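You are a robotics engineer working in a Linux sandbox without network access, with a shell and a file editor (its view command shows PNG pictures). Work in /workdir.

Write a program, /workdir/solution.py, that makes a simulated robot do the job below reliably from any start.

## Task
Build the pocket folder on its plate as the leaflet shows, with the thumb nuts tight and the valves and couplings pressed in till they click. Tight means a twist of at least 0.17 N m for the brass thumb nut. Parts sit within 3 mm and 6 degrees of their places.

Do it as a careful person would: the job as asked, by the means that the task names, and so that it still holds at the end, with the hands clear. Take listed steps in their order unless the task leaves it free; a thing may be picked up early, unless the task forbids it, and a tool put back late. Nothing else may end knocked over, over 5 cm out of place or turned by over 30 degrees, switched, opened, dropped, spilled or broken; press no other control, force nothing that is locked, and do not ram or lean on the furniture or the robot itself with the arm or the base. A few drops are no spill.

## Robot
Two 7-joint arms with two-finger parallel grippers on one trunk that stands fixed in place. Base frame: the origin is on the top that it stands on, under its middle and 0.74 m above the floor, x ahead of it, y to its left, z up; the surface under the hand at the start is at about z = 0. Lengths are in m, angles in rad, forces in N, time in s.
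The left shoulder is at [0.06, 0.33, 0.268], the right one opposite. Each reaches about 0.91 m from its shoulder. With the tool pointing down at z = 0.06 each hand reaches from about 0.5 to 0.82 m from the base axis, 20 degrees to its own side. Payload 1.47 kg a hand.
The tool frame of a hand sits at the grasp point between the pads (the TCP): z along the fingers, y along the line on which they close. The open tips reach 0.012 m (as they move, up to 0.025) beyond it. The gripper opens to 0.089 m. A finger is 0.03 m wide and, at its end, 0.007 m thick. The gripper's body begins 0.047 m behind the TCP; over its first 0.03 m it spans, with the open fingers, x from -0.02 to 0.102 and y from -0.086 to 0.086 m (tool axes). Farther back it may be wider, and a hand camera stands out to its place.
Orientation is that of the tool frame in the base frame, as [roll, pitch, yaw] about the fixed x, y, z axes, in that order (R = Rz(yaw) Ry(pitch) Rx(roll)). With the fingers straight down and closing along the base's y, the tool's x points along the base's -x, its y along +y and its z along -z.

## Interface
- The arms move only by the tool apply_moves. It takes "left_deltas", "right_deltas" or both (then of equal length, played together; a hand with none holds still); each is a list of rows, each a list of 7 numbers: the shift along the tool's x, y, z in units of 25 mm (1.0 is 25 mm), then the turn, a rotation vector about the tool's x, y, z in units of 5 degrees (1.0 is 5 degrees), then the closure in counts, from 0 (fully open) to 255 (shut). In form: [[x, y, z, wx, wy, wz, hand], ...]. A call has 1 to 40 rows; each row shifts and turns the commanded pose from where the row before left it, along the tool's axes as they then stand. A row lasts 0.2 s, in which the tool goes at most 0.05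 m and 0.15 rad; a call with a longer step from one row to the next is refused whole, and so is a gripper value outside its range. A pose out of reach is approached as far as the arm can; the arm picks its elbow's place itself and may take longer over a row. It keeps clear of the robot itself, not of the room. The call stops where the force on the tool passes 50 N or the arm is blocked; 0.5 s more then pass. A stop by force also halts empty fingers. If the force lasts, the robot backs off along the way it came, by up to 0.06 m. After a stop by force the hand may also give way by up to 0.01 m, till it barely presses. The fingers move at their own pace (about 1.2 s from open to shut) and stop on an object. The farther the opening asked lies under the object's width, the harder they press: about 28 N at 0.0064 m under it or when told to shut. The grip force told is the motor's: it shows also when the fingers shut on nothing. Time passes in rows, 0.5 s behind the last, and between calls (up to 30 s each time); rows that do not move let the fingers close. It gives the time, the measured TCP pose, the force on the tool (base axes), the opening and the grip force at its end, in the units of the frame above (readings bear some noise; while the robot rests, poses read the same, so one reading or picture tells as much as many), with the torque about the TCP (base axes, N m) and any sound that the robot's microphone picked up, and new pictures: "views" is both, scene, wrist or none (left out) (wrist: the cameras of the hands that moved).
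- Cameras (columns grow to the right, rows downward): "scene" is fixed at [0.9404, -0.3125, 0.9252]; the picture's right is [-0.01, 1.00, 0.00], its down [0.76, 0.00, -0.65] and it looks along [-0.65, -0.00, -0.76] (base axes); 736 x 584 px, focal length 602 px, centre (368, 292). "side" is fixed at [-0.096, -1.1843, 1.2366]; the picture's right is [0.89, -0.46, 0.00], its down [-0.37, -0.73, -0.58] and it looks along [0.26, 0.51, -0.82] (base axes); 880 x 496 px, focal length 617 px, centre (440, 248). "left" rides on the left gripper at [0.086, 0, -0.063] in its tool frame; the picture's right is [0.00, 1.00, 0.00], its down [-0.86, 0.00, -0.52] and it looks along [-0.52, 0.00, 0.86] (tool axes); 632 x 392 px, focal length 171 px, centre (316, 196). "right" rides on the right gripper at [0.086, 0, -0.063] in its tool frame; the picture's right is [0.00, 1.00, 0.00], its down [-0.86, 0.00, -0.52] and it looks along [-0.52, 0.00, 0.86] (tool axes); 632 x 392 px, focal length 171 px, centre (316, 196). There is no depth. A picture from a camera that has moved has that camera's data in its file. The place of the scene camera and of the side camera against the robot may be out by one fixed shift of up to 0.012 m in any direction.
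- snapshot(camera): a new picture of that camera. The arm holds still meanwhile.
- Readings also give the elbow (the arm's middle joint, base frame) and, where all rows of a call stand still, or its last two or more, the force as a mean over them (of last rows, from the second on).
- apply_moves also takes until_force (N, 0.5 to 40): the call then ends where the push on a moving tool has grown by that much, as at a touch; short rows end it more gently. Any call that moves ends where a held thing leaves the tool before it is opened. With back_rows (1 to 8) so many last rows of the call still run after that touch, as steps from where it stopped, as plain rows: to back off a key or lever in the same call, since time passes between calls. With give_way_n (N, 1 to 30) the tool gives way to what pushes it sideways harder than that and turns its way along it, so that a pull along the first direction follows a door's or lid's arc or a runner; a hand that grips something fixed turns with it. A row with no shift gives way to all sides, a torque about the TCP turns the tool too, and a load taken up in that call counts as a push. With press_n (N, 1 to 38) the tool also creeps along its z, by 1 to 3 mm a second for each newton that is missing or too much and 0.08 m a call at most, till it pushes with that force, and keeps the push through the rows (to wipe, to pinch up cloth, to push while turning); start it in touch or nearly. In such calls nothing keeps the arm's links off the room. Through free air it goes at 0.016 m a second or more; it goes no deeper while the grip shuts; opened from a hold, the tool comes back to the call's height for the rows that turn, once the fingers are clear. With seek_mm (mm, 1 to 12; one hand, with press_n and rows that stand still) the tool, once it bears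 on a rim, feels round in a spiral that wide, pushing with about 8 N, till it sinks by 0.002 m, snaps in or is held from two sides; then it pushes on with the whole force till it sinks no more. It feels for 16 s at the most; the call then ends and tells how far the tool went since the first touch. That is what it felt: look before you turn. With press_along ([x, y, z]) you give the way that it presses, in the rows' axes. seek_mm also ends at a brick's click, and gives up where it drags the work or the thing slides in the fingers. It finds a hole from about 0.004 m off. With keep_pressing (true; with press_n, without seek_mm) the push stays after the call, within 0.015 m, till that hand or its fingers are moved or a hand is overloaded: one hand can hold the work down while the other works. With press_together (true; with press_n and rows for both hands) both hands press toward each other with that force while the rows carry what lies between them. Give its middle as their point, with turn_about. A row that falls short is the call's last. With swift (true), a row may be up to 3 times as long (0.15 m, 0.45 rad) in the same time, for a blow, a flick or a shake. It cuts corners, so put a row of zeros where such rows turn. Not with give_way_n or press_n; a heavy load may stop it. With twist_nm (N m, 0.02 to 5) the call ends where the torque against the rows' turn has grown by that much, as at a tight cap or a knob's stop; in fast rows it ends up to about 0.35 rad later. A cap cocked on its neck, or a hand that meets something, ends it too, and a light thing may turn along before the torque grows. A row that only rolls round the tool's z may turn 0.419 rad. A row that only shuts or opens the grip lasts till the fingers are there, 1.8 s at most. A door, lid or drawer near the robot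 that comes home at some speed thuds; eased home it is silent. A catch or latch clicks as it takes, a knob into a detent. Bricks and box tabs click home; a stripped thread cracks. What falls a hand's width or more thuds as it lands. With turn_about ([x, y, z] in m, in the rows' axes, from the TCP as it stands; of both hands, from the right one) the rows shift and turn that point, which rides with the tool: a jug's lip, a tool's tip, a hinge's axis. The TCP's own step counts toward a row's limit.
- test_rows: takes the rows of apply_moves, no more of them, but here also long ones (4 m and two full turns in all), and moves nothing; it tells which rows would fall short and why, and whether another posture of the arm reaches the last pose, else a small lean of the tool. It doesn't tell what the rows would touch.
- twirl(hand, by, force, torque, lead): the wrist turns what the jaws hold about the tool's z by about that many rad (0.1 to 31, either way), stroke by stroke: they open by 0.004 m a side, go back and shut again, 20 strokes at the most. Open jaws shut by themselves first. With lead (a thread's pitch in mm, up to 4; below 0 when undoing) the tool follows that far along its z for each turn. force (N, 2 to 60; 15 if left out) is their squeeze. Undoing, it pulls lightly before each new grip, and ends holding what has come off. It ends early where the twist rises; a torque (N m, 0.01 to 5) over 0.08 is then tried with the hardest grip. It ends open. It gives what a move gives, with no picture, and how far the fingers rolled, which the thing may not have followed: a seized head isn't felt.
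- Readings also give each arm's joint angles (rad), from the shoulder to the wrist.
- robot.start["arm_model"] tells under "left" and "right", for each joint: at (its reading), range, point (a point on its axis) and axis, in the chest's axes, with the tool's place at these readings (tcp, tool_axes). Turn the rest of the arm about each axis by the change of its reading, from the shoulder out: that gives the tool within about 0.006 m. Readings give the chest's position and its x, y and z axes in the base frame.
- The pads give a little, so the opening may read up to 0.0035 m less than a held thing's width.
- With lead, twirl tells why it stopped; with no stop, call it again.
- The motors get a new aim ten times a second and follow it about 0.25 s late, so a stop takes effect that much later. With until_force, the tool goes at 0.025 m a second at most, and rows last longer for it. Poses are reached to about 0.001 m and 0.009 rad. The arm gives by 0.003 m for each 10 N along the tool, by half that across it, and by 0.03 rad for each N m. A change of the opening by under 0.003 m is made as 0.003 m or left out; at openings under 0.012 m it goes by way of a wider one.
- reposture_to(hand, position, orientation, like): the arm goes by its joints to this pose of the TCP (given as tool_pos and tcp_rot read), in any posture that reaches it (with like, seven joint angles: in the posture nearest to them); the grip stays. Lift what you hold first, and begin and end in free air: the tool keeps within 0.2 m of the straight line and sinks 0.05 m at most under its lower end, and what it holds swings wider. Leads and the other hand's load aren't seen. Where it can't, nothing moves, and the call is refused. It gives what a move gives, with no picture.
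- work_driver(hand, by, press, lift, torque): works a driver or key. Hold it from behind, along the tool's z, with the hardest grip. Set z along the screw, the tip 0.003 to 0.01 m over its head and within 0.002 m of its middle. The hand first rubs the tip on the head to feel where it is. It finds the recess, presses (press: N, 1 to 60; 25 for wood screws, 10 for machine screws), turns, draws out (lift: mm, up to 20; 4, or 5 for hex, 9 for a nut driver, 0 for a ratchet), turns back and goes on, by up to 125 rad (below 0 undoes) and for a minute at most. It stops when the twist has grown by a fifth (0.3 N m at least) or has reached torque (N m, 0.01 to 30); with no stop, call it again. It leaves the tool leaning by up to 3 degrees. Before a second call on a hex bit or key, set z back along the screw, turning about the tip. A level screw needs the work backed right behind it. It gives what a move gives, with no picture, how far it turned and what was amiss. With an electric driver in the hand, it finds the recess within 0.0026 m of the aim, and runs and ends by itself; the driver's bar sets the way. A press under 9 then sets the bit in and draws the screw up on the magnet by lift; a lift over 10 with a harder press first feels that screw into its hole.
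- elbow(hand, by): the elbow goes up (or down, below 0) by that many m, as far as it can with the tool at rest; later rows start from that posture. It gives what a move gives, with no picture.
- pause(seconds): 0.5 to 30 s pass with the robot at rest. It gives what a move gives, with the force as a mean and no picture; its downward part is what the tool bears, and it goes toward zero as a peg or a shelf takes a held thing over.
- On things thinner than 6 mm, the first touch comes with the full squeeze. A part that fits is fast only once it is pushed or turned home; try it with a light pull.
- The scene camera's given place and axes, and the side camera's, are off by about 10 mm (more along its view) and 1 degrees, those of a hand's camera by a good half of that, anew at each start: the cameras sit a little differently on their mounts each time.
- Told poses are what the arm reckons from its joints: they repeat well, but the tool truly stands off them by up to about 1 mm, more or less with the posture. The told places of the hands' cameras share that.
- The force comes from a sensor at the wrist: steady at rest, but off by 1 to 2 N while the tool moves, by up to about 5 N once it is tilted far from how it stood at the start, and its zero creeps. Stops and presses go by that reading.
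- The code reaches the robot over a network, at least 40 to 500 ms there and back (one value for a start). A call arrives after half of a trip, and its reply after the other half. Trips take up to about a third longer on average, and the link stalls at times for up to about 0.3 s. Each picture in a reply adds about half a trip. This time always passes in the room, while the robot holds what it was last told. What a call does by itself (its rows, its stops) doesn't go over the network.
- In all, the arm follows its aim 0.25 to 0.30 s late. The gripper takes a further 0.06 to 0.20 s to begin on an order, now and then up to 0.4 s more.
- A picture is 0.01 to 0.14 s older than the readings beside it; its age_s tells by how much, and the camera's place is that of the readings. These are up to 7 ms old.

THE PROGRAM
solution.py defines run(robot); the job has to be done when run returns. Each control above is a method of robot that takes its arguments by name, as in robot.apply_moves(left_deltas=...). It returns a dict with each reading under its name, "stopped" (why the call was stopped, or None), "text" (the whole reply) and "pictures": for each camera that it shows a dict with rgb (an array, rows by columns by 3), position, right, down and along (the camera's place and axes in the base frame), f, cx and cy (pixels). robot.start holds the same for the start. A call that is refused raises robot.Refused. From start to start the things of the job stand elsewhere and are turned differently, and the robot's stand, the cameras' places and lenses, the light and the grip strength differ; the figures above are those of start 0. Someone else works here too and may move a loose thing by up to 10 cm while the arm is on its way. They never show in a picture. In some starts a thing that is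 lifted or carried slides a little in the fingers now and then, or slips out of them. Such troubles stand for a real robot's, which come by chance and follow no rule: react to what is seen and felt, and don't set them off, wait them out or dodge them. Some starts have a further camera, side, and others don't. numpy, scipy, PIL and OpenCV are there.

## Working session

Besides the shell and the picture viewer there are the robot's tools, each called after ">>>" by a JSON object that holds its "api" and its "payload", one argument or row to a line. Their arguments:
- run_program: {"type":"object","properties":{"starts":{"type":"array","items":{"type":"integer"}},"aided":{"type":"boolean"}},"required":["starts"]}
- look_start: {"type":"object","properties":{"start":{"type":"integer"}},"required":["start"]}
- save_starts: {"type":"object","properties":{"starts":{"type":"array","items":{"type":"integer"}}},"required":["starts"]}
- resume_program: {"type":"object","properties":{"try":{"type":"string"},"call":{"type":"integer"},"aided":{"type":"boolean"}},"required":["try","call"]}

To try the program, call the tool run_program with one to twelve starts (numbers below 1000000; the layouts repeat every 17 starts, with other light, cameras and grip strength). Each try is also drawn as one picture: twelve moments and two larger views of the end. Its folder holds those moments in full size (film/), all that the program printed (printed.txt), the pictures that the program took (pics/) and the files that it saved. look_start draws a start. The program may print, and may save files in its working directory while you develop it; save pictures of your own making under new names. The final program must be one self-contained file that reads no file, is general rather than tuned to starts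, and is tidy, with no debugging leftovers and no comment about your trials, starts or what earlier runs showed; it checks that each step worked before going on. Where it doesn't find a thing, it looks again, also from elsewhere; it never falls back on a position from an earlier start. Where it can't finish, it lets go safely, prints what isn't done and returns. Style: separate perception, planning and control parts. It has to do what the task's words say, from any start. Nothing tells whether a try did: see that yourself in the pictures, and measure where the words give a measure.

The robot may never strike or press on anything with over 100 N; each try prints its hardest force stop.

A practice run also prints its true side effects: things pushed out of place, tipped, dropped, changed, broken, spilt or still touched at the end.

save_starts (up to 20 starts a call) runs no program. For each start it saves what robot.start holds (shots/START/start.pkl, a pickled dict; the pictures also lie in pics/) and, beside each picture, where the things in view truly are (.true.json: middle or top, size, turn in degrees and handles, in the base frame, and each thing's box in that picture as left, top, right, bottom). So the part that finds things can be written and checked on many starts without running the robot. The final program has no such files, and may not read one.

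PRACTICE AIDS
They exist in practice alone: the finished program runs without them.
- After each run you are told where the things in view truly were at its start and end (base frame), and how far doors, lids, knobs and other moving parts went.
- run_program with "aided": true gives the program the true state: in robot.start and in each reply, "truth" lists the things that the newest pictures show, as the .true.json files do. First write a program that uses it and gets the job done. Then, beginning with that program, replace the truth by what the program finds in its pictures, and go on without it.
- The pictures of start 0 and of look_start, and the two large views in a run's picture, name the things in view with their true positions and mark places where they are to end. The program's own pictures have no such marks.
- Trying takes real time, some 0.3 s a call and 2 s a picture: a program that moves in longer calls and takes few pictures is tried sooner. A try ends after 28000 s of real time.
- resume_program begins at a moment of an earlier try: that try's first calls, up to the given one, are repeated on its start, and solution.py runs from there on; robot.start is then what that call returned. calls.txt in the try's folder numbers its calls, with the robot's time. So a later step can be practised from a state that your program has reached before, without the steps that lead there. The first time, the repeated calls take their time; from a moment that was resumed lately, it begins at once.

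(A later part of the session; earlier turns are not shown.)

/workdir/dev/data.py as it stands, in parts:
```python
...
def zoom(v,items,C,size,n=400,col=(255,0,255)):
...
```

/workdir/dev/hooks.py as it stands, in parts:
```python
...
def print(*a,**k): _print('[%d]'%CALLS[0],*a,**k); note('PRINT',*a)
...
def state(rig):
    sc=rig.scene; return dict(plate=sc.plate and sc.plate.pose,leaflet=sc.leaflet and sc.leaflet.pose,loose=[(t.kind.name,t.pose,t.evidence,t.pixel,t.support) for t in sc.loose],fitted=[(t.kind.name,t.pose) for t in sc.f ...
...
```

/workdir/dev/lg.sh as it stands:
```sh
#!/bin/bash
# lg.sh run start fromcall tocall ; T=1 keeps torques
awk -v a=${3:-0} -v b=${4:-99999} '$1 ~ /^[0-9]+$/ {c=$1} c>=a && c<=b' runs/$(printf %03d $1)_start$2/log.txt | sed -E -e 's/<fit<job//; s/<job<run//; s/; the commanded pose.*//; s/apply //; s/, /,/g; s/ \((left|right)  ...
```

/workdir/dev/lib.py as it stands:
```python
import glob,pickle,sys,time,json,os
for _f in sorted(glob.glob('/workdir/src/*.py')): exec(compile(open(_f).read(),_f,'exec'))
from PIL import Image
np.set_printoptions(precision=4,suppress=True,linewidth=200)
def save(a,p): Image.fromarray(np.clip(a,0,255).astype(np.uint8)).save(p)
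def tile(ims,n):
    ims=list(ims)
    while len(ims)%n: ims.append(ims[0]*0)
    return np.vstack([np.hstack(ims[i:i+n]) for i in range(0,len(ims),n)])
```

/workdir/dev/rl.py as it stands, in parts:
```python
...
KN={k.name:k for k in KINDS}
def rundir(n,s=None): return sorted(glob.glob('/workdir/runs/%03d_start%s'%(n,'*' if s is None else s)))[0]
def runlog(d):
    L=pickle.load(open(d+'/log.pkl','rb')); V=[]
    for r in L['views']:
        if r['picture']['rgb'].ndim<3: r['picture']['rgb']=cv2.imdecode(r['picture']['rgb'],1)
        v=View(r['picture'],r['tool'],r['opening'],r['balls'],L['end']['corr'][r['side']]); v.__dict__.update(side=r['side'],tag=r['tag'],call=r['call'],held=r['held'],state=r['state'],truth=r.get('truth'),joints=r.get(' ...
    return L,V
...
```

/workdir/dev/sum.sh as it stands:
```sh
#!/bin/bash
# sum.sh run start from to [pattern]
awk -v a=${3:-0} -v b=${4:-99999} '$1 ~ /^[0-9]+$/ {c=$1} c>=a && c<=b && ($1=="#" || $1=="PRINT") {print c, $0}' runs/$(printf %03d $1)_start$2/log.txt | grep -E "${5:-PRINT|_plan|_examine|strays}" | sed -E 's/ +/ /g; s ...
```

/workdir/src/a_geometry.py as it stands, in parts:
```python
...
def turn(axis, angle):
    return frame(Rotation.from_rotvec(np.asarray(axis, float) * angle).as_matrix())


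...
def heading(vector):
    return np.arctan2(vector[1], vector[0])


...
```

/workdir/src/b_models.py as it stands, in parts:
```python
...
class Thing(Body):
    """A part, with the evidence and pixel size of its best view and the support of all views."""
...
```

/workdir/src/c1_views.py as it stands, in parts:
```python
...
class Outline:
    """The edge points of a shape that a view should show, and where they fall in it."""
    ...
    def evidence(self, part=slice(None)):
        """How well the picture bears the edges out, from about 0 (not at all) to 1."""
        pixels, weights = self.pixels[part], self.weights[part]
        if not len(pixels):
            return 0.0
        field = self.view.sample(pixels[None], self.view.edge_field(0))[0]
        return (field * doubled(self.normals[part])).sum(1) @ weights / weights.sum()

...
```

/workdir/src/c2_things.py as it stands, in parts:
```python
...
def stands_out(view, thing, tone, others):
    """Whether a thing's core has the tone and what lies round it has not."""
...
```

```bash
cd /workdir; cp -r src bak/src7; cat dev/spies.py | cut -c1-260; W=190 dev/lg.sh 31 78 820 900
```

```text
G=globals()
spy(Fitter,'_plan',lambda r,s,kind,goals: ('SHOVE ' if isinstance(r,Shove) else 'RELAY down %s '%np.round(r.goals[0][2,:3]*-1,1) if r.goals is not goals else '')+tdesc(r))
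spy(Fitter,'_lower',lambda r,hand,goal:'height %.1f off %s'%(r/MM,six(goal,hand.load_pose)))
spy(Planner,'turnings',lambda r,*a:[(s.side,round(s.cost,1),round(x,1)) for s,x in r[:3]])
spy(Scene,'confirm',lambda r,s,view,thing:'%s ev %.2f sup %.0f %s'%(r,Outline(view,thing.shape,thing.pose).evidence(),thing.support,np.round(thing.middle,4)))
spy(G,'measure_in_hand',lambda r,view,held:'ev %.2f (was %.2f) moved %s'%(r[0],Outline(view,held.shape,view.tool@held.pose).evidence(),np.round(untwist(r[1]@inverse(held.pose))/[MM,MM,MM,DEG,DEG,DEG],1)))
spy(G,'measure_seated',lambda r,view,body,others:'ev %.2f %s'%(Outline(view,body.shape,r,others).evidence(),six(body.pose,r)))
spy(G,'stands_at',lambda r,view,thing,*a:'%s %s'%(thing.kind.name,r))
spy(Rig,'search',lambda r,s,*a:'%s lacks %s'%(r,[(k.name,s.scene.wanted(k)-len(s.scene.sure(k))) for k in KINDS if len(s.scene.sure(k))<s.scene.wanted(k)]))
spy(Hand,'push',lambda r,s,f,low:'%s height %.1f'%(r,(s.pose[2,3]-low)/MM-2.5))
spy(Rig,'inspect',lambda r,s,t:'%s %s sup %.0f px %.2f ev %.2f %s'%(t.kind.name,np.round(t.middle,3),t.support,t.pixel/MM,t.evidence,'' if t in s.scene.loose else 'GONE'))
spy(Fitter,'_find_hole',lambda r,s,hand,goal:'%s off %s'%(r,six(goal,hand.load_pose)))
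spy(Rig,'_examine',lambda r,s,g,o:'guess %s ev %.2f -> %s'%(np.round(g.middle,3),g.evidence,r and 'ev %.2f %s down %s floor %.1f'%(r.evidence,np.round(r.middle,3),np.round(r.down,2),r.floor/MM)))
spy(G,'strays',lambda r,*a:' '.join('%.2f@%s'%(t.evidence,np.round(t.middle[:2],2)) for t in r[:5]))
820 1561s l feel_round<_find_pins [399.4 103.3 53.4] F [1.0,-0.7,-1.3] w 0.0301 the left tool went since the first touch: [-0.0017,0.0048,-0.0068] stopped in row 5: it sank and bears again,o
821 1563s l feel_round<_find_pins [399.7 102.9 53.7] F [0.7,-1.0,-2.2] w 0.0301
822 1564s l touch<_lower<_find_pins [399.9 102.8 53.2] F [0.7,-0.9,-2.1] w 0.0301 stopped in row 3: touch
 # _lower height 8.8 off [-1. 0.6 8.8 -0.1 -4.9 -1.1]
823 1581s l feel_round<_find_pins [394. 104.5 52.7] F [0.7,-4.8,6.9] w 0.0301 the left tool went since the first touch: [-0.0061,0.0017,-0.0006]
824 1582s l feel_round<_find_pins [394.1 104.5 52.9] F [3.0,-7.3,-2.4] w 0.0301
825 1583s l touch<_lower<_find_pins [394. 104.6 52.9] F [1.6,-1.8,-2.5] w 0.0301 stopped in row 2: touch
 # _lower height 8.5 off [-2.3 -5.4 8.5 -0.1 -6. -3.4]
826 1585s l _install<fit [399.1 100.5 55.9] F [-0.5,1.9,1.1] w 0.0301
827 1586s l reach<fit [399.2 99.6 79.5] F [0.8,-0.8,-1.9] w 0.0301
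828 snap left _line_up<fit view 126
 # measure_in_hand ev 0.80 (was 0.54) moved [ 1. 0. -1.4 -0. -3.5 0.1]
829 1588s l reach<_line_up [399.3 98.3 62.7] F [0.7,-1.0,-1.8] w 0.0301
830 1589s l touch<_lower<_find_pins [399.3 98.6 59.3] F [0.7,-1.1,-2.1] w 0.0301 stopped in row 4: touch
 # _lower height 16.3 off [-0.4 0. 16.3 -0.2 0.2 -0. ]
831 1592s l feel_round<_find_pins [399.2 101.1 52.4] F [1.2,-0.8,-1.7] w 0.0301 the left tool went since the first touch: [-0.0004,0.0024,-0.006] stopped in row 5: it sank and bears again,or
832 1593s l feel_round<_find_pins [399.3 100.8 52.6] F [0.7,-1.0,-1.9] w 0.0301
833 1594s l touch<_lower<_find_pins [399.5 100.8 52.3] F [0.1,-0.5,-0.3] w 0.0301 stopped in row 3: touch
 # _lower height 9.3 off [-0.8 0.3 9.3 -0.1 -3.5 -0.4]
834 1602s l feel_round<_find_pins [397.6 102.1 52.1] F [0.8,-1.7,-1.6] w 0.0301 the left tool went since the first touch: [-0.0018,0.0014,0.0] stopped in row 5: it sank and bears again,or is
835 1603s l feel_round<_find_pins [398.1 102.1 52.3] F [0.7,-1.2,-1.9] w 0.0301
836 1605s l touch<_lower<_find_pins [398.4 102. 52.1] F [0.7,-1.2,-1.9] w 0.0301 stopped in row 3: touch
 # _lower height 9.1 off [-1.7 -0.7 9.1 0.3 -4. 0.6]
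837 1606s l _install<fit [399.4 98.9 55.2] F [-0.8,0.9,-0.9] w 0.0301
838 1607s l reach<fit [399.9 98.5 77.3] F [0.5,-1.1,-2.0] w 0.0301
839 snap left _line_up<fit view 127
 # measure_in_hand ev 0.84 (was 0.53) moved [ 1.8 -0.5 -0.6 0. -4. -0. ]
840 1609s l reach<_line_up [400.4 96.8 61.9] F [0.5,-1.2,-1.8] w 0.0301
841 1610s l touch<_lower<_find_pins [401.4 96.8 58.6] F [0.6,-1.0,-1.9] w 0.0301 stopped in row 4: touch
 # _lower height 16.5 off [-0.3 1.7 16.5 -0.1 -0. 0.1]
842 1620s l feel_round<_find_pins [399.1 99.8 52.1] F [1.5,-0.7,-1.2] w 0.0301 the left tool went since the first touch: [-0.0022,0.0039,-0.0063] stopped in row 5: it sank and bears again,or
843 1621s l feel_round<_find_pins [399.3 99.4 52.2] F [0.8,-1.1,-1.7] w 0.0301
844 1622s l touch<_lower<_find_pins [399.8 99.4 51.8] F [0.6,-0.9,-0.6] w 0.0301 stopped in row 2: touch
 # _lower height 9.5 off [-1.3 0.1 9.5 -0.2 -3.2 -0.6]
845 1630s l feel_round<_find_pins [395.1 100.1 51.8] F [2.4,-1.8,-2.5] w 0.0301 the left tool went since the first touch: [-0.0049,0.001,0.0002] stopped in row 5: it sank and bears again,or 
846 1631s l feel_round<_find_pins [395.2 100.1 52.1] F [1.3,-1.3,-2.2] w 0.0301
847 1632s l touch<_lower<_find_pins [395.6 99.6 51.9] F [0.8,-1.1,-2.0] w 0.0301 stopped in row 3: touch
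 # _lower height 9.6 off [-1.4 -3.7 9.6 0.7 -3.4 -1.7]
848 1634s l _install<fit [400.1 96.9 55. ] F [0.9,-1.0,-1.8] w 0.0301
849 1635s l reach<fit [399.9 96.5 77.6] F [0.7,-0.9,-1.8] w 0.0301
PRINT manifold: it doesn't go into its place
850 1636s l lift<clear_hands<fit [399.8 96.1 112.6] F [0.7,-1.0,-1.9] w 0.0301
851 1639s l repos travel<arrive<_bring [460.4 427.6 112.2] F [0.9,-1.1,-1.8] w 0.0301 q [-0.34,0.054,0.14,2.321,-0.12,0.873,2.499]
852 1641s l reach<arrive<_bring [460.2 428.6 72.9] F [0.8,-0.8,-1.9] w 0.0301
853 snap left _line_up<_lay_down<_put_away view 128
 # measure_in_hand ev 0.79 (was 0.46) moved [ 2. -0.1 -0.3 -0. -4.6 -0. ]
854 1643s l reach<_line_up<_lay_down [461.9 427.8 42.8] F [0.8,-0.8,-1.9] w 0.0301
855 1646s l touch<_lower<_lay_down [461.6 427. 28.6] F [0.8,-0.9,-2.0] w 0.0301 stopped in row 9: touch
 # _lower height 1.2 off [ 0. -0.8 1.2 -0.1 0.1 -0.2]
856 1647s l set_opening<let_go<_leave [461.6 427. 28.7] F [0.7,-0.9,0.0] w 0.0375
857 1648s l _leave<_lay_down<_put_away [461.9 426.5 73.9] F [0.7,-0.8,0.1] w 0.0375
858 snap left _lay_down<_put_away<clear_hands view 129
 # confirm True ev 0.96 sup 309 [0.4576 0.4294 0.0114]
859 1651s l lift<_lay_down<_put_away [461.9 426.8 111. ] F [0.7,-0.8,0.0] w 0.0375
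860 1654s l repos travel<look<look_at [400.6 54.2 101.6] F [0.5,-1.3,-0.1] w 0.0375 q [1.061,0.379,-0.227,1.95,-0.288,1.248,2.552]
861 1655s l look<look_at<look_round [400.8 54.6 101.6] F [0.8,-1.1,-0.1] w 0.0375
862 snap left look<look_at<look_round view 130
 # search True lacks [('cylinder',1),('red coupling',1)]
 # _plan manifold left c0.6 tilt-0 op12 at [0.458 0.429 0.011]
863 1656s l set_opening<_go_to<_take [400.8 54.6 101.5] F [0.7,-1.1,0.0] w 0.0415
864 1660s l repos travel<arrive<_go_to [471.9 456.5 115.5] F [0.7,-1.0,0.0] w 0.0415 q [-0.878,0.045,0.581,2.349,-0.037,0.754,2.344]
865 1661s l reach<arrive<_go_to [457.6 429.3 76.4] F [0.7,-0.7,0.1] w 0.0415
866 snap left _go_to<_take<fit view 131
 # confirm True ev 0.89 sup 534 [0.4577 0.4293 0.0115]
867 1663s l reach<_take<fit [457.7 429.4 76.5] F [0.7,-0.8,0.1] w 0.0415
868 1666s l reach<_take<fit [457.6 428.9 30.9] F [0.6,-0.9,0.0] w 0.0415
869 1668s l set_opening<shut_on<squeeze [457.6 429. 31. ] F [-0.2,-0.9,0.0] w 0.0301
870 1669s l reach<_take<fit [458. 429.2 76.5] F [0.7,-0.9,-2.2] w 0.0301
871 1670s l lift<_take<fit [457.4 429.3 115.3] F [0.7,-1.1,-2.0] w 0.0301
872 1672s l repos travel<arrive<_bring [468.7 286.4 117.5] F [0.6,-0.8,-2.0] w 0.0301 q [-0.682,-0.04,0.787,2.421,0.044,0.745,2.248]
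873 1674s l travel<arrive<_bring [464.4 264.7 118.1] F [0.6,-1.1,0.0] w 0.0335 heard: thud
PRINT manifold: INJECTED drop of manifold at [0.464 0.265 0.118]
874 1676s l repos travel<look<look_at [444.4 228.1 111.9] F [0.7,-1.6,0.1] w 0.0335 q [-1.005,-0.546,1.515,2.548,0.003,0.613,1.55]
875 1678s l look<look_at<_stray_guesses [444.4 228.1 112. ] F [0.7,-1.5,0.1] w 0.0335
876 snap left look<look_at<_stray_guesses view 132
877 1680s l repos travel<look<look_at [465. 296. 130.2] F [0.6,-0.9,0.1] w 0.0335 q [-0.761,-0.103,0.841,2.423,0.115,0.787,1.045]
878 1682s l look<look_at<_examine [464.9 295.5 130.4] F [0.8,-1.0,0.0] w 0.0335
879 snap left look<look_at<_examine view 133
880 1684s l repos travel<look<look_at [438.5 293.7 130.7] F [0.7,-0.9,0.1] w 0.0335 q [-0.513,-0.183,0.609,2.506,0.141,0.792,2.262]
881 1685s l look<look_at<_examine [438.7 293.5 130.8] F [0.6,-1.0,0.1] w 0.0335
882 snap left look<look_at<_examine view 134
883 1689s l repos travel<look<look_at [475.7 272. 130.3] F [0.6,-0.9,-0.1] w 0.0335 q [-0.318,-0.026,0.457,2.37,0.012,0.798,-0.037]
884 1690s l look<look_at<_examine [475.6 272. 130.3] F [0.5,-1.0,-0.1] w 0.0335
885 snap left look<look_at<_examine view 135
 # _examine guess [0.453 0.276 0.011] ev 0.95 -> ev 0.86 [0.453 0.276 0.011] down [-0. -0.01 -1. ] floor -0.1 cpu 5.7
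 # search True lacks [('cylinder',1),('red coupling',1)]
 # _plan manifold left c1.2 tilt-0 op12 at [0.453 0.276 0.011]
886 1697s l set_opening<_go_to<_take [475.6 272. 130.3] F [0.8,-1.0,-0.1] w 0.0425
887 1700s l repos travel<arrive<_go_to [459.1 265.3 115.8] F [0.6,-1.2,-0.2] w 0.0425 q [-0.03,-0.045,0.192,2.447,0.007,0.738,2.197]
888 1702s l reach<arrive<_go_to [458.5 265.1 75.8] F [0.8,-1.1,-0.1] w 0.0425
889 snap left _go_to<_take<fit view 136
 # confirm True ev 0.94 sup 901 [0.453 0.2762 0.0116]
890 1704s l reach<_take<fit [458.6 265.2 75.9] F [0.9,-1.1,-0.3] w 0.0425
891 1707s l reach<_take<fit [459.1 265.1 31.5] F [0.7,-1.3,-0.1] w 0.0425
892 1709s l set_opening<shut_on<squeeze [459. 265.1 31.5] F [-0.6,-0.8,3.0] w 0.0301
893 1710s l reach<_take<fit [458.7 264.8 76.5] F [0.9,-1.0,-2.2] w 0.0301
894 1712s l lift<_take<fit [459. 264.7 116. ] F [0.7,-1.0,-2.2] w 0.0301
895 1714s l repos travel<arrive<_bring [400. 87.3 116.5] F [0.8,-1.2,-2.1] w 0.0301 q [-0.805,-0.021,1.422,2.395,0.038,0.752,2.157]
896 1715s l reach<arrive<_bring [399.2 87.2 89.8] F [0.9,-1.2,-2.1] w 0.0301
897 snap left _line_up<fit view 137
 # measure_in_hand ev 0.82 (was 0.81) moved [ 0.1 0.2 -0.4 0. -0.1 0. ]
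898 1717s l reach<_line_up [399.4 87.4 64.9] F [0.8,-1.1,-2.0] w 0.0301
899 1718s l touch<_lower<_find_pins [399.6 86.8 61. ] F [0.7,-1.0,-2.2] w 0.0301 stopped in row 4: touch
 # _lower height 16.4 off [ 0.3 0.4 16.4 0. -0.1 -0. ]
900 1732s l feel_round<_find_pins [394.9 90.8 56.3] F [0.4,-2.0,-2.3] w 0.0301 the left tool went since the first touch: [-0.0061,0.0046,-0.0041] stopped in row 5: it sank and bears again,or
```

```bash
cd /workdir; cat dev/rl.py dev/data.py | cut -c1-240; W=170 dev/sum.sh 31 78 700 1150 "PRINT|_plan|_examine|strays|confirm"
```

```text
# loads run logs
exec(open('/workdir/dev/data.py').read())
KN={k.name:k for k in KINDS}
def rundir(n,s=None): return sorted(glob.glob('/workdir/runs/%03d_start%s'%(n,'*' if s is None else s)))[0]
def runlog(d):
    L=pickle.load(open(d+'/log.pkl','rb')); V=[]
    for r in L['views']:
        if r['picture']['rgb'].ndim<3: r['picture']['rgb']=cv2.imdecode(r['picture']['rgb'],1)
        v=View(r['picture'],r['tool'],r['opening'],r['balls'],L['end']['corr'][r['side']]); v.__dict__.update(side=r['side'],tag=r['tag'],call=r['call'],held=r['held'],state=r['state'],truth=r.get('truth'),joints=r.get('joints')); V.append(
    return L,V
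def scene_of(L,st):
    arms={s:Linkage(s,L['start']) for s in SIDES}; sc=Scene([a.shoulder for a in arms.values()])
    sc.plate=Body(PLATE,st['plate']); sc.leaflet=Body(LEAFLET,st['leaflet'])
    sc.loose=[Thing(KN[n],*r) for n,*r in st['loose']]; sc.fitted=[Thing(KN[n],T) for n,T in st['fitted']]; sc.ground=list(st['ground'])
    for t in sc.loose: t.inspected=True
    return sc,arms
exec(open('/workdir/dev/lib.py').read())
def load(k):
    L=pickle.load(open(f'/workdir/data/{k}.pkl','rb')); arms={s:Linkage(s,L['start']) for s in ('left','right')}
    views=[]
    for s in L['shots']:
        c=s['cam']
        if c=='scene': continue
        rd=s['rd']; tool=frame(Rotation.from_euler('xyz',rd[c+'_tcp_rot']).as_matrix(),rd[c+'_tool_pos'])
        balls=[MAST_BALLS]
        for side,a in arms.items():
            b=arm_balls(a,np.array(rd[side+'_joint angles'])*a.signs)
            balls.append(b if side!=c else b[:len(BALL_LINK)][BALL_LINK<5])
        v=View(s['pic'],tool,rd[c+'_grip_width'],np.vstack(balls),np.eye(4)); v.side=c; v.tag=s['tag']; views.append(v)
    return L,views
def draw(v,items,scale=1,col=(255,0,255)):
    im=cv2.resize(v.colours.astype(np.uint8),None,fx=scale,fy=scale,interpolation=cv2.INTER_CUBIC)
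    for shape,T in items:
        for x,y in Outline(v,shape,T).pixels*scale-.5: cv2.circle(im,(int(x*16),int(y*16)),12,col,-1,cv2.LINE_AA,4)
    return im
def zoom(v,items,C,size,n=400,col=(255,0,255)):
    C=np.array(C); a=unit(C-v.eye); up=Z if abs(a[2])<0.97 else v.pose[:3,1]; r=unit(np.cross(a,up)); d=np.cross(a,r)
    g=(np.arange(n)+.5)/n*size-size/2; im=np.clip(v.sample(v.project(C+g[None,:,None]*r+g[:,None,None]*d)[0],method=cv2.INTER_CUBIC),0,255).astype(np.uint8).copy()
    D=length(C-v.eye)
    for shape,T in items:
        P=carry(T,Outline(v,shape,T).local)-v.eye
        for x,y in np.c_[P@r,P@d]/(P@a)[:,None]*D/size*n+n/2-.5:
            if 0<=x<n and 0<=y<n: cv2.circle(im,(int(x*16),int(y*16)),12,col,-1,cv2.LINE_AA,4)
    return im
def loadcal(k):
    L,views=load(k); CAL=pickle.load(open('/workdir/data/cal.pkl','rb'))
    near='right' if CAL[k,'left'][1][1,3]<0 else 'left'
    for v in views: v.correct(CAL[k,v.side][0])
    return L,views,CAL[k,near][1],near
708 _plan RELAY down [1. -. -.] valve left c1.1 tilt0 op12 at [.335 -.129 .007] cpu 4.8
716 confirm True ev .49 sup 277 [.3353 -.1293 .0071] cpu 2.2
729 confirm True ev .55 sup 80 [.4404 .4382 .007]
730 _plan valve left c4.7 tilt58 op12 at [.44 .438 .007]
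735 confirm True ev .54 sup 101 [.44 .4382 .007]
760 _plan manifold left c1.3 tilt0 op12 at [.239 .574 .011]
765 confirm True ev .88 sup 699 [.2395 .5732 .0115]
772 PRINT manifold: INJECTED drop of manifold at [.29 .501 .118]
784 _examine guess [.283 .531 .011] ev .95 -> ev .88 [.283 .531 .011] down [-. -.01 -1.] floor -.2 cpu 5.4
784 _plan manifold left c1.2 tilt0 op12 at [.283 .531 .011]
788 confirm True ev .87 sup 912 [.2827 .5309 .0113] cpu 1.2
792 PRINT manifold: the manifold slipped out of the fingers
805 _examine guess [.273 .533 .011] ev .96 -> ev .86 [.273 .533 .011] down [-. . -1.] floor .0 cpu 5.4
805 _plan manifold left c1.4 tilt-0 op12 at [.273 .533 .011]
809 confirm True ev .88 sup 849 [.2726 .5326 .0114] cpu 1.1
849 PRINT manifold: it doesn't go into its place
858 confirm True ev .96 sup 309 [.4576 .4294 .0114]
862 _plan manifold left c0.6 tilt-0 op12 at [.458 .429 .011]
866 confirm True ev .89 sup 534 [.4577 .4293 .0115]
873 PRINT manifold: INJECTED drop of manifold at [.464 .265 .118]
885 _examine guess [.453 .276 .011] ev .95 -> ev .86 [.453 .276 .011] down [-. -.01 -1.] floor -.1 cpu 5.7
885 _plan manifold left c1.2 tilt-0 op12 at [.453 .276 .011]
889 confirm True ev .94 sup 901 [.453 .2762 .0116]
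929 PRINT manifold: it doesn't go into its place
938 confirm True ev .95 sup 320 [.4578 .4302 .0111]
942 _plan manifold left c0.6 tilt0 op12 at [.458 .43 .011]
946 confirm True ev .89 sup 546 [.4574 .4305 .0114]
987 PRINT manifold: it doesn't go into its place
996 confirm True ev .96 sup 314 [.4579 .4301 .0111]
1000 _plan manifold left c0.5 tilt0 op12 at [.458 .43 .011]
1004 confirm True ev .89 sup 538 [.4577 .4301 .0115]
1045 PRINT manifold: it doesn't go into its place
1054 confirm True ev .96 sup 312 [.4571 .4298 .0113]
1058 _plan manifold left c0.5 tilt-0 op12 at [.457 .43 .011]
1062 confirm True ev .88 sup 533 [.4572 .4297 .0113]
1102 PRINT manifold: it doesn't go into its place
1111 confirm True ev .96 sup 313 [.4577 .4308 .0112]
1115 _plan manifold left c0.6 tilt-0 op12 at [.458 .431 .011]
1119 confirm True ev .89 sup 539 [.4577 .4307 .0113]
1126 PRINT manifold: the manifold slipped out of the fingers
1130 strays .93@[.4 .1] .59@[.35 -.17] .38@[.4 .14] .37@[.53 -.09] cpu 2.1
1139 _examine guess [.398 .101 .035] ev .93 -> ev .92 [.398 .1 .035] down [.15 -. -.99] floor 14.2 cpu 6.0
1139 _plan manifold right c0.8 tilt9 op12 at [.398 .1 .035]
1147 confirm True ev .94 sup 912 [.3977 .0998 .0346]
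```

```bash
cd /workdir; cat > /tmp/a1.py <<'E'
exec(open('/workdir/dev/rl.py').read())
L,V=runlog(rundir(31,78))
ims=[]
for i,v in enumerate(V):
    if 772<v.call<812 or v.call in(858,866,885,889):
        m=[Thing(KN[n],*r) for n,*r in V[min(i+1,len(V)-1)].state['loose'] if n=='manifold']
        tr=[t for t in (v.truth or []) if 'manif' in str(t.get('name'))]
        if m:
            T=m[0].pose; F=T@turn(Z,np.pi)
            print(i,v.call,v.tag[:20],'yaw %.0f'%np.degrees(heading(T[:3,0])),'ev %.2f flip %.2f'%(Outline(v,MANIFOLD.shape,T).evidence(),Outline(v,MANIFOLD.shape,fit([v],MANIFOLD.shape,F)).evidence()),stands_out(v,m[0],'red',[]),stands_out(v,Thing(MANIFOLD,F),'red',[]),[{k:t[k] for k in t if k in('turn','turn_deg')} for t in tr])
            ims.append(zoom(v,[(MANIFOLD.shape,T)],m[0].middle,0.15,300))
cv2.imwrite('/tmp/a.png',np.vstack([np.hstack(ims[:4]),np.hstack(ims[-4:])])[...,::-1])
E
OMP_NUM_THREADS=1 python /tmp/a1.py
```

```text
115 775 look<look_at<_stray_ yaw 115 ev 0.95 flip 0.95 True False [{}]
116 778 look<look_at<_examin yaw 115 ev 0.85 flip 0.87 True False [{}]
117 781 look<look_at<_examin yaw 115 ev 0.88 flip 0.88 True False [{}]
118 784 look<look_at<_examin yaw 115 ev 0.89 flip 0.89 True False [{}]
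120 796 look<look_at<_stray_ yaw 105 ev 0.96 flip 0.95 True False [{}]
121 799 look<look_at<_examin yaw 105 ev 0.86 flip 0.87 True False [{}]
122 802 look<look_at<_examin yaw 105 ev 0.83 flip 0.83 True False [{}]
123 805 look<look_at<_examin yaw -75 ev 0.89 flip 0.90 False True [{}]
129 858 _lay_down<_put_away< yaw -30 ev 0.96 flip 0.96 False True [{}]
135 885 look<look_at<_examin yaw -63 ev 0.81 flip 0.81 False False [{}]
```

View /tmp/a.png

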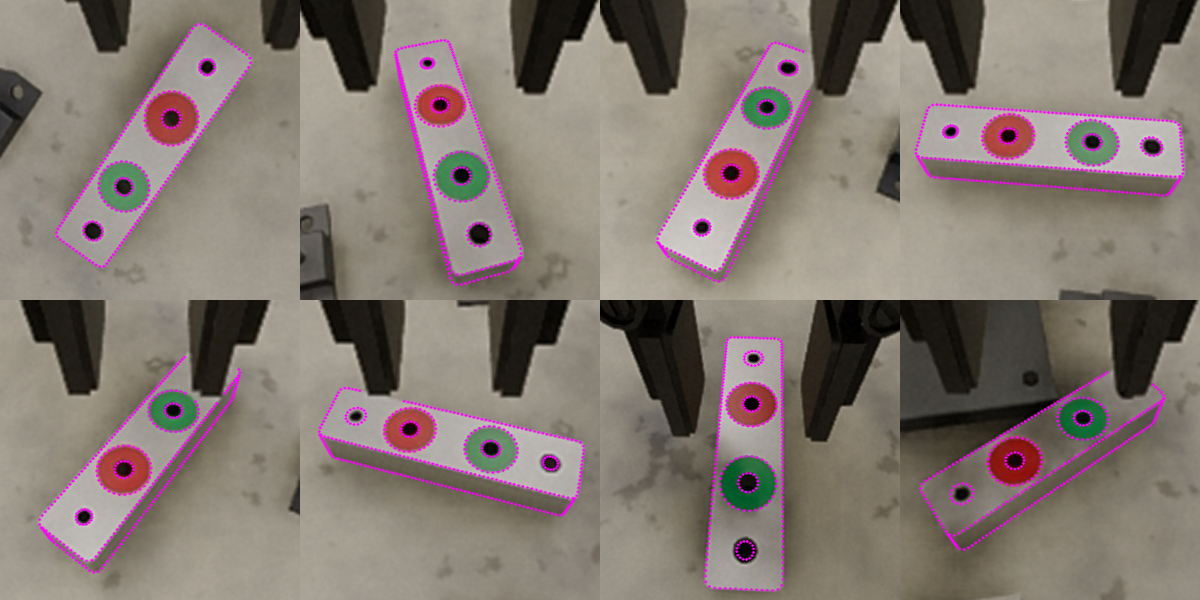

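```bash
cd /workdir; for s in 71 73 78 80; do echo == $s; W=130 dev/sum.sh 31 $s 0 9999 "PRINT|_examine" | grep -A40 -E "PRINT (valve|red|green)" | grep -vE "manifold" | sed -E 's/_examine guess//; s/cpu.*//; s/INJECTED drop of//' | head -48; done
```

```text
== 71
582 PRINT valve:  valve at [.544 .119 .149]
594 PRINT no view: the left arm found no way
594  [.148 .297 .007] ev .37 -> ev .27 [.136 .285 .013] down [.64 . -.77] floor -1.9 
604  [.514 .218 .007] ev .48 -> ev .51 [.514 .217 .007] down [1. . .] floor -.0 
625  [.348 .002 .009] ev .42 -> ev .26 [.351 .01 .012] down [.99 . -.11] floor 4.1 
645  [.218 .144 .02] ev .54 -> ev .15 [.209 .13 .027] down [.57 -. -.82] floor 11.4 
654  [.503 .213 .009] ev .40 -> ev .46 [.513 .217 .007] down [1. . .] floor -.0 
671  [.815 -.276 .004] ev .56 -> None
671  [.801 -.28 .008] ev .49 -> None
671  [.79 -.269 .012] ev .42 -> None
690  [-.16 .003 .007] ev .44 -> ev .03 [-.161 .008 .014] down [.38 -. -.92] floor -2.9 
701  [.057 .033 .007] ev .62 -> None
706  [.129 .933 .009] ev .61 -> None
716  [.133 .915 .005] ev .60 -> None 
727  [.27 -.065 .01] ev .36 -> ev .14 [.278 -.053 .008] down [.84 . -.54] floor -2.2 
736  [.234 .012 .02] ev .34 -> ev .29 [.231 .016 .007] down [1. -. -.] floor -.1 
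750  [.585 -.495 .007] ev .36 -> ev .17 [.586 -.493 .018] down [.98 -. -.21] floor 9.8 
759  [.758 -.29 .007] ev .32 -> ev .09 [.773 -.291 .015] down [.57 . -.82] floor .2 
883 PRINT green coupling:  green coupling at [.415 -.132 .165]
899  [.312 -.033 .009] ev .59 -> ev .55 [.312 -.033 .009] down [1. -. .] floor .2 
980 PRINT fitted 11, clock 2139 
== 73
579 PRINT valve:  valve at [.395 -.194 .135]
592  [.557 -.397 .007] ev .33 -> ev .38 [.569 -.397 .023] down [.27 . -.96] floor 5.9 
602  [.567 -.233 .007] ev .34 -> ev .33 [.566 -.23 .016] down [.99 -. -.14] floor 7.7 
614  [-.164 -.037 .007] ev .34 -> ev .08 [-.182 -.034 .025] down [.3 -. -.96] floor 7.8 
628  [.555 -.466 .007] ev .41 -> ev .35 [.567 -.465 .025] down [.32 -. -.95] floor 7.7 
637  [.507 -.202 .007] ev .54 -> ev .47 [.507 -.202 .007] down [1. -. -.] floor -.0 
659  [.282 -.24 .021] ev .36 -> ev .29 [.28 -.244 .021] down [1. . .] floor 14.0 
668  [.412 -.508 .004] ev .32 -> ev .45 [.41 -.506 .007] down [1. -. .] floor .0 
698  [.202 -.164 .021] ev .33 -> ev .19 [.205 -.162 .028] down [.95 . -.32] floor 19.3 
707  [.456 -.488 .004] ev .33 -> ev .26 [.451 -.491 .011] down [.98 . -.21] floor 2.5 
729  [.062 .051 .007] ev .55 -> ev .16 [.063 .038 .025] down [.96 . .26] floor 14.8 
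751  [.447 -.509 .01] ev .38 -> ev .30 [.447 -.498 .023] down [.74 . -.67] floor 9.8 
760  [.195 -.147 .021] ev .31 -> ev .10 [.204 -.145 .023] down [.99 . .16] floor 14.7 
764  [.794 -.785 .006] ev .59 -> None
764  [.806 -.78 .008] ev .59 -> None
778  [-.094 -.57 .007] ev .42 -> ev .25 [-.101 -.568 .009] down [.84 -. -.55] floor -1.4 
783  [-.31 .503 .007] ev .34 -> None
1080 PRINT green coupling:  green coupling at [.291 -.586 .108]
1092  [.329 -.686 .009] ev .56 -> ev .47 [.329 -.685 .009] down [1. -. -.] floor .1 
1135  [.422 -.297 .029] ev .25 -> ev .31 [.424 -.302 .038] down [.9 -. -.43] floor 25.3 
1284 PRINT fitted 11, clock 2412 
== 78
424 PRINT valve:  valve at [.262 -.356 .123]
427  [.773 -.343 .007] ev .43 -> None
440  [.522 .134 .007] ev .34 -> ev .37 [.521 .142 .017] down [.97 . -.26] floor 8.5 
452  [-.3 .103 .007] ev .43 -> ev .09 [-.3 .111 .021] down [.72 . -.69] floor 7.3 
452  [-.056 -.662 .007] ev .35 -> None
469  [.535 -.592 .007] ev .35 -> ev .28 [.534 -.593 .021] down [1. . -.08] floor 13.5 
469  [.695 .826 .007] ev .33 -> None
481  [.367 -.293 .007] ev .56 -> ev .49 [.367 -.293 .007] down [1. . .] floor -.1 
497  [.128 -.043 .026] ev .48 -> ev .22 [.136 -.052 .024] down [1. -. .03] floor 16.4 
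506  [.127 -.073 .026] ev .46 -> ev .26 [.126 -.065 .007] down [1. . -.] floor -.0 
518  [.301 -.352 .007] ev .42 -> ev .44 [.301 -.359 .011] down [1. . -.02] floor 4.1 
539  [.152 .228 .022] ev .38 -> ev .11 [.153 .227 .026] down [.75 . -.67] floor 13.0 
574 PRINT no view: the left arm found no way
587  [.158 .252 .02] ev .35 -> ev .26 [.157 .265 .036] down [.46 -. -.89] floor 20.0 
612  [.445 -.61 .007] ev .47 -> ev .32 [.445 -.598 .013] down [.87 . -.5] floor 3.1 
612  [.754 -.456 .008] ev .44 -> None
615  [.327 -.644 .007] ev .43 -> None
624  [.306 -.364 .012] ev .54 -> ev .42 [.301 -.359 .011] down [1. -. -.03] floor 3.5 
784  [.283 .531 .011] ev .95 -> ev .88 [.283 .531 .011] down [-. -.01 -1.] floor -.2 
805  [.273 .533 .011] ev .96 -> ev .86 [.273 .533 .011] down [-. . -1.] floor .0 
885  [.453 .276 .011] ev .95 -> ev .86 [.453 .276 .011] down [-. -.01 -1.] floor -.1 
1139  [.398 .101 .035] ev .93 -> ev .92 [.398 .1 .035] down [.15 -. -.99] floor 14.2 
1171  [.403 .093 .026] ev .88 -> ev .90 [.403 .093 .026] down [-.04 . -1.] floor 12.6 
1207 PRINT red coupling: the red coupling slipped out of the fingers
1221  [.225 -.181 .009] ev .55 -> ev .49 [.224 -.181 .009] down [1. . .] floor .1 
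1332 PRINT red coupling:  red coupling at [.417 .288 .127]
1345  [.393 .325 .009] ev .35 -> ev .60 [.398 .325 .009] down [1. -. .] floor .1 
1376 PRINT red coupling: the red coupling slipped out of the fingers
1390  [.501 .191 .009] ev .35 -> ev .52 [.503 .192 .012] down [.94 . .35] floor .1 
1460 PRINT green coupling: the green coupling slipped out of the fingers
1473  [.423 .488 .009] ev .63 -> ev .59 [.422 .488 .009] down [1. . -.] floor .2 
1532 PRINT fitted 11, clock 3060 
== 80
473 PRINT valve:  valve at [.422 .21 .109]
485  [.495 -.013 .007] ev .35 -> ev .25 [.491 -.023 .014] down [.97 . -.25] floor 5.2 
497  [.491 .335 .007] ev .58 -> ev .57 [.491 .334 .007] down [1. . .] floor .0 
654  [.466 .587 .011] ev .96 -> ev .89 [.466 .588 .011] down [. -. -1.] floor -.3 
757 PRINT green coupling:  green coupling at [.192 -.052 .109]
774  [.151 -.055 .009] ev .56 -> ev .52 [.151 -.055 .009] down [1. . -.] floor .0 
831 PRINT fitted 11, clock 1757 
```

```bash
cd /workdir; W=150 dev/sum.sh 31 78 90 430 "PRINT|_plan|_examine|confirm F" | sed -E 's/_examine guess//; s/cpu.*//; s/INJECTED drop of//'; echo; W=150 dev/sum.sh 31 73 783 1080 "PRINT|_plan|_examine|confirm F|_find_hole|push" | sed -E 's/_examine guess//; s/cpu.*//; s/INJECTED drop of//'
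```

```text
100 _plan long bar left c5.8 tilt0 op12 at [.264 .386 .013]
124 _plan short bar right c1.4 tilt0 op12 at [.027 .143 .013]
146 _plan cylinder right c1.7 tilt-1 op12 at [.354 -.36 .015]
168 _plan cylinder left c5.1 tilt-0 op12 at [.056 -.119 .015]
184 PRINT cylinder:  cylinder at [.167 -.204 .204]
197  [.185 -.261 .015] ev .84 -> ev .86 [.185 -.261 .015] down [-. .01 -1.] floor -.5 
197 _plan cylinder right c6.3 tilt-0 op12 at [.228 -.265 .015]
210 PRINT cylinder:  cylinder at [.398 -.166 .143]
291 _plan cylinder left c4.3 tilt-15 op12 at [.185 -.261 .015]
314 _plan thumb nut left c2.4 tilt0 op12 at [.238 -.129 .007]
412 _plan RELAY down [1. -. -.] valve right c5.4 tilt45 op12 at [.176 -.41 .007] 
424 PRINT valve:  valve at [.262 -.356 .123]
427  [.773 -.343 .007] ev .43 -> None

783  [-.31 .503 .007] ev .34 -> None
783 _plan RELAY down [1. -. -.] valve right c0.7 tilt0 op12 at [.399 -.775 .007] 
805 _plan valve right c4.6 tilt58 op12 at [.279 . .007]
828 push False height -2.1
828 _find_hole True off [-. -. 5.2 -.1 -.2 -.1]
836 push True height -1.2
838 _plan RELAY down [1. -. -.] valve right c0.8 tilt0 op12 at [.526 -.588 .007] 
857 _plan valve right c4.8 tilt58 op12 at [.279 . .007]
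872 _find_hole True off [.2 .6 6.6 . -.1 .3]
880 push True height -.7
882 _plan manifold right c0.7 tilt0 op12 at [.376 .205 .011]
900 _plan RELAY down [1. -. -.] red coupling right c1.4 tilt-0 op12 at [.504 -.404 .009] 
925 _plan red coupling left c5.4 tilt58 op12 at [.404 .12 .009] 
949 push False height 3.7
958 push False height 3.5
969 push False height 3.8
977 push False height 6.9
986 push False height 3.1
994 push False height 3.0
1003 push False height 3.0
1003 _find_hole False off [1.3 -1.4 10.2 -.1 -.1 .]
1015 push False height 3.9
1026 push False height .1
1026 _find_hole True off [2. -.6 7.3 -.5 .1 -.2]
1044 push False height -3.2
1066 push True height -1.0
1068 _plan green coupling right c6.7 tilt58 op12 at [.202 -.592 .009]
1080 PRINT green coupling:  green coupling at [.291 -.586 .108]
```

```bash
cd /workdir; W=150 dev/lg.sh 31 73 925 1066 | grep -vE "push<_find_hole|reach<_find_hole" | sed -E 's/<_find_hole//; s/stopped in row [0-9]+: touch/T/' | head -90
```

```text
925 snap left look<look_at<inspect view 170
 # inspect red coupling [0.404 0.12 0.009] sup 190 px 0.64 ev 0.60 cpu 1.0
 # search True lacks [] cpu 1.0
 # _plan red coupling left c5.4 tilt58 op12 at [0.404 0.12 0.009] cpu 1.4
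926 1816s l set_opening<_go_to<_take [357. 202.3 106.4] F [0.1,0.8,-0.3] w 0.0296
927 1820s l repos travel<arrive<_go_to [466.8 181.6 134.6] F [0.0,0.8,-0.3] w 0.0296 q [1.522,0.094,-1.045,2.288,-0.316,0.881,1.023]
928 1822s l repos travel<arrive<_go_to [343.6 85.1 113. ] F [-1.1,-1.3,0.7] w 0.0296 q [2.684,0.712,-1.471,2.613,-0.487,0.668,2.117]
929 1824s l reach<arrive<_go_to [342.9 85.2 58.7] F [-1.2,-1.6,1.0] w 0.0296
930 snap left _go_to<_take<fit view 171
 # confirm True ev 0.62 sup 235 [0.4051 0.12 0.0086]
931 1826s l reach<_take<fit [342.9 85.2 58.7] F [-1.1,-1.7,1.1] w 0.0296
932 1830s l reach<_take<fit [387.8 110.6 27. ] F [-1.0,-1.5,1.1] w 0.0296
933 1832s l set_opening<shut_on<squeeze [387.8 110.7 27. ] F [-0.9,-1.5,1.2] w 0.0176
934 1833s l reach<_take<fit [343.7 85.3 59. ] F [-0.9,-1.7,0.7] w 0.0176
935 1835s l lift<_take<fit [343.6 85.1 111.6] F [-0.9,-1.6,0.6] w 0.0176
936 1839s l repos travel<arrive<_bring [ 433.1 -182.2 135.8] F [-0.9,-1.5,0.7] w 0.0176 q [1.705,0.747,-0.682,1.632,-0.529,0.881,-0.606]
937 1841s l repos travel<arrive<_bring [ 430.1 -282.4 127. ] F [-0.6,-1.1,0.9] w 0.0176 q [1.25,0.81,-0.147,1.281,-0.524,0.883,-1.688]
938 1842s l reach<arrive<_bring [ 430.5 -281.8 110.3] F [-0.7,-1.1,0.8] w 0.0176
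939 snap left _line_up<fit view 172
 # measure_in_hand ev 0.58 (was 0.58) moved [-0.2 0.1 0.1 -0. -0.5 -0. ]
 # measure_seated ev 0.79 [-1.6 1.3 0.1 0. 0. 0.5]
940 1844s l reach<_line_up [ 431.4 -280.5 82.5] F [-0.4,-0.9,1.1] w 0.0176
942 1847s l touch<_lower [ 431.3 -280.4 77.7] F [-0.6,-0.8,1.5] w 0.0176 T
 # _lower height 11.9 off [-0.2 -0.1 11.9 -0.1 -0.1 0. ]
 # push False height 3.7
951 1859s l touch<_lower [ 432.9 -280.3 77.7] F [-0.3,-0.8,1.3] w 0.0176 T
 # _lower height 11.8 off [ 1.3 -0.1 11.8 -0.1 0.1 -0. ]
 # push False height 3.5
960 1871s l touch<_lower [ 429.5 -280.9 79.5] F [-0.7,-0.8,0.9] w 0.0176 T
 # _lower height 13.7 off [-2. -0.6 13.7 0. -0.1 -0.1]
 # push False height 3.8
971 1885s l touch<_lower [ 432. -279.3 80. ] F [-1.1,-1.0,1.2] w 0.0176 T
 # _lower height 14.1 off [ 0.4 0.9 14.1 -0.1 0.1 -0.1]
 # push False height 6.9
979 1896s l touch<_lower [ 430.7 -281.7 77.3] F [-0.8,-0.3,1.1] w 0.0179 T
 # _lower height 11.5 off [-0.8 -1.3 11.5 0.2 -0. 0. ]
 # push False height 3.1
988 1908s l touch<_lower [ 430.9 -280. 77. ] F [-1.3,-1.6,1.5] w 0.0176 T
 # _lower height 11.2 off [-0.7 0.3 11.2 -0.1 0. 0. ]
 # push False height 3.0
996 1918s l touch<_lower [ 432.7 -281.7 76.9] F [-1.3,-0.8,1.5] w 0.0179 T
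 # _lower height 11.2 off [ 1.3 -1.5 11.2 -0. -0.2 -0.1]
 # push False height 3.0
 # _find_hole False off [ 1.3 -1.4 10.2 -0.1 -0.1 0. ]
1004 1928s l _install<fit [ 432.3 -280.2 78.7] F [-1.0,-0.8,0.7] w 0.0179
1005 1930s l reach<fit [ 431.7 -280.5 98.3] F [-0.9,-0.8,0.6] w 0.0179
1006 snap left _line_up<fit view 173
 # measure_in_hand ev 0.54 (was 0.19) moved [-1. -0.1 2.8 -0.2 2.4 1.1]
 # measure_seated ev 0.80 [-0.2 -0.9 -0. 0. 0. -0.3]
1007 1931s l reach<_line_up [ 428.7 -280.5 85.2] F [-0.7,-0.8,0.5] w 0.0179
1009 1934s l touch<_lower [ 429.5 -281. 78.6] F [-0.8,-1.1,1.5] w 0.0179 T
 # _lower height 11.0 off [ 1.1 -1. 11. 0.1 -0.1 0.2]
 # push False height 3.9
1017 1945s l touch<_lower [ 430.4 -280.4 78.2] F [-0.9,-0.6,0.7] w 0.0179 T
 # _lower height 10.7 off [ 2.1 -0.6 10.7 -0.2 -0.1 0. ]
 # push False height 0.1
 # _find_hole True off [ 2. -0.6 7.3 -0.5 0.1 -0.2]
1027 1958s l push<_plug_in [ 430.4 -280.1 74.9] F [-0.9,0.0,3.3] w 0.0179
1028 1959s l push<_plug_in [ 430.4 -280.2 74.9] F [-1.6,1.1,6.1] w 0.0179
1029 1960s l push<_plug_in [ 430.5 -280.6 74.9] F [-2.3,1.6,7.2] w 0.0179
1030 1962s l push<_plug_in [ 430.7 -280.7 74.9] F [-1.5,0.5,9.0] w 0.0179
1031 1963s l push<_plug_in [ 431. -280.7 74.8] F [0.0,-1.4,8.9] w 0.0179
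1032 1964s l push<_plug_in [ 430.6 -280.4 74.6] F [0.7,-3.3,10.2] w 0.0179
1033 1966s l push<_plug_in [ 430.4 -280.4 74.7] F [0.8,-2.9,11.4] w 0.0179
1034 1967s l push<_plug_in [ 430.1 -280.6 74.4] F [0.1,-3.3,12.4] w 0.0176
1035 1968s l push<_plug_in [ 430.1 -279.8 72.1] F [-0.9,-2.4,11.8] w 0.0176
1036 1970s l push<_plug_in [ 430.1 -280.2 71.7] F [-3.1,0.2,15.4] w 0.0176
1037 1971s l push<_plug_in [ 431.6 -279.9 71.3] F [-2.5,0.7,15.6] w 0.0176
1038 1972s l push<_plug_in [ 431.7 -280.1 71.1] F [-1.6,1.7,17.3] w 0.0179
1039 1974s l push<_plug_in [ 431.8 -279.8 71. ] F [0.8,-0.1,17.4] w 0.0179
1040 1975s l push<_plug_in [ 431.1 -280.2 70.5] F [0.4,1.2,19.3] w 0.0179
1041 1976s l push<_plug_in [ 429.8 -280.3 68.4] F [-0.1,0.9,18.8] w 0.0179
1042 1977s l push<_plug_in [ 429.5 -279.4 67.1] F [-0.1,0.3,19.1] w 0.0176
1043 1979s l push<_plug_in [ 429.8 -279.5 65.9] F [-2.3,2.6,21.0] w 0.0176
1044 1980s l push<_plug_in [ 429.7 -279.5 65.9] F [-0.4,-1.0,1.8] w 0.0176
 # push False height -3.2
1045 1981s l set_opening<let_go<_leave [ 430. -280. 66.1] F [-1.0,-0.9,0.7] w 0.0248
1046 1983s l _leave<_plug_in [ 429.9 -280.2 111.9] F [-0.9,-0.5,0.6] w 0.0248
1047 1985s l repos travel<park<use [674. 107.9 211.4] F [-0.4,0.4,-0.1] w 0.0248 q [0.56,0.515,-0.101,1.491,-0.485,1.011,-1.173]
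1048 1988s l repos travel<park<use [602.7 508. 289.2] F [0.3,1.3,-0.6] w 0.0248 q [-0.075,0.232,-0.131,1.634,-0.332,1.196,-0.773]
1049 1991s l repos travel<park<use [ 60.4 700.4 379.5] F [-0.1,1.2,-0.1] w 0.0248 q [-1.337,-0.354,-0.183,1.955,-0.063,1.538,0.059]
1050 1992s r set_opening<_press_home<_plug_in [ 60.1 -699.6 380.2] F [-0.4,0.0,0.3] w 0.0317
1051 1993s r repos travel<arrive<_press_home [ 374.4 -586.8 251.7] F [-0.1,-0.1,0.1] w 0.0317 q [-1.377,-0.291,0.635,2.213,0.168,1.166,-0.07]
1052 1995s r repos travel<arrive<_press_home [ 449.4 -279.9 125.7] F [-0.3,-0.1,0.2] w 0.0317 q [-1.037,-0.25,1.161,2.464,0.314,0.801,-0.11]
1053 1996s r reach<arrive<_press_home [ 449.3 -279.9 125.7] F [-0.2,0.1,0.5] w 0.0317
1054 1999s r reach<_press_home<_plug_in [ 449.3 -279.7 88.1] F [-0.4,-0.1,0.4] w 0.0317
1055 2001s r set_opening<shut_on<_press_home [ 449.4 -279.8 88.1] F [-0.3,-0.1,0.5] w 0.0099
1056 2002s r push<_press_home<_plug_in [ 450.3 -279.7 88.1] F [-2.3,-0.2,6.7] w 0.0099
1057 2003s r push<_press_home<_plug_in [ 450.5 -279.7 88.1] F [-0.7,-0.3,8.1] w 0.0099
1058 2005s r push<_press_home<_plug_in [ 451.2 -279.7 88.2] F [-1.4,0.0,13.9] w 0.0099
```

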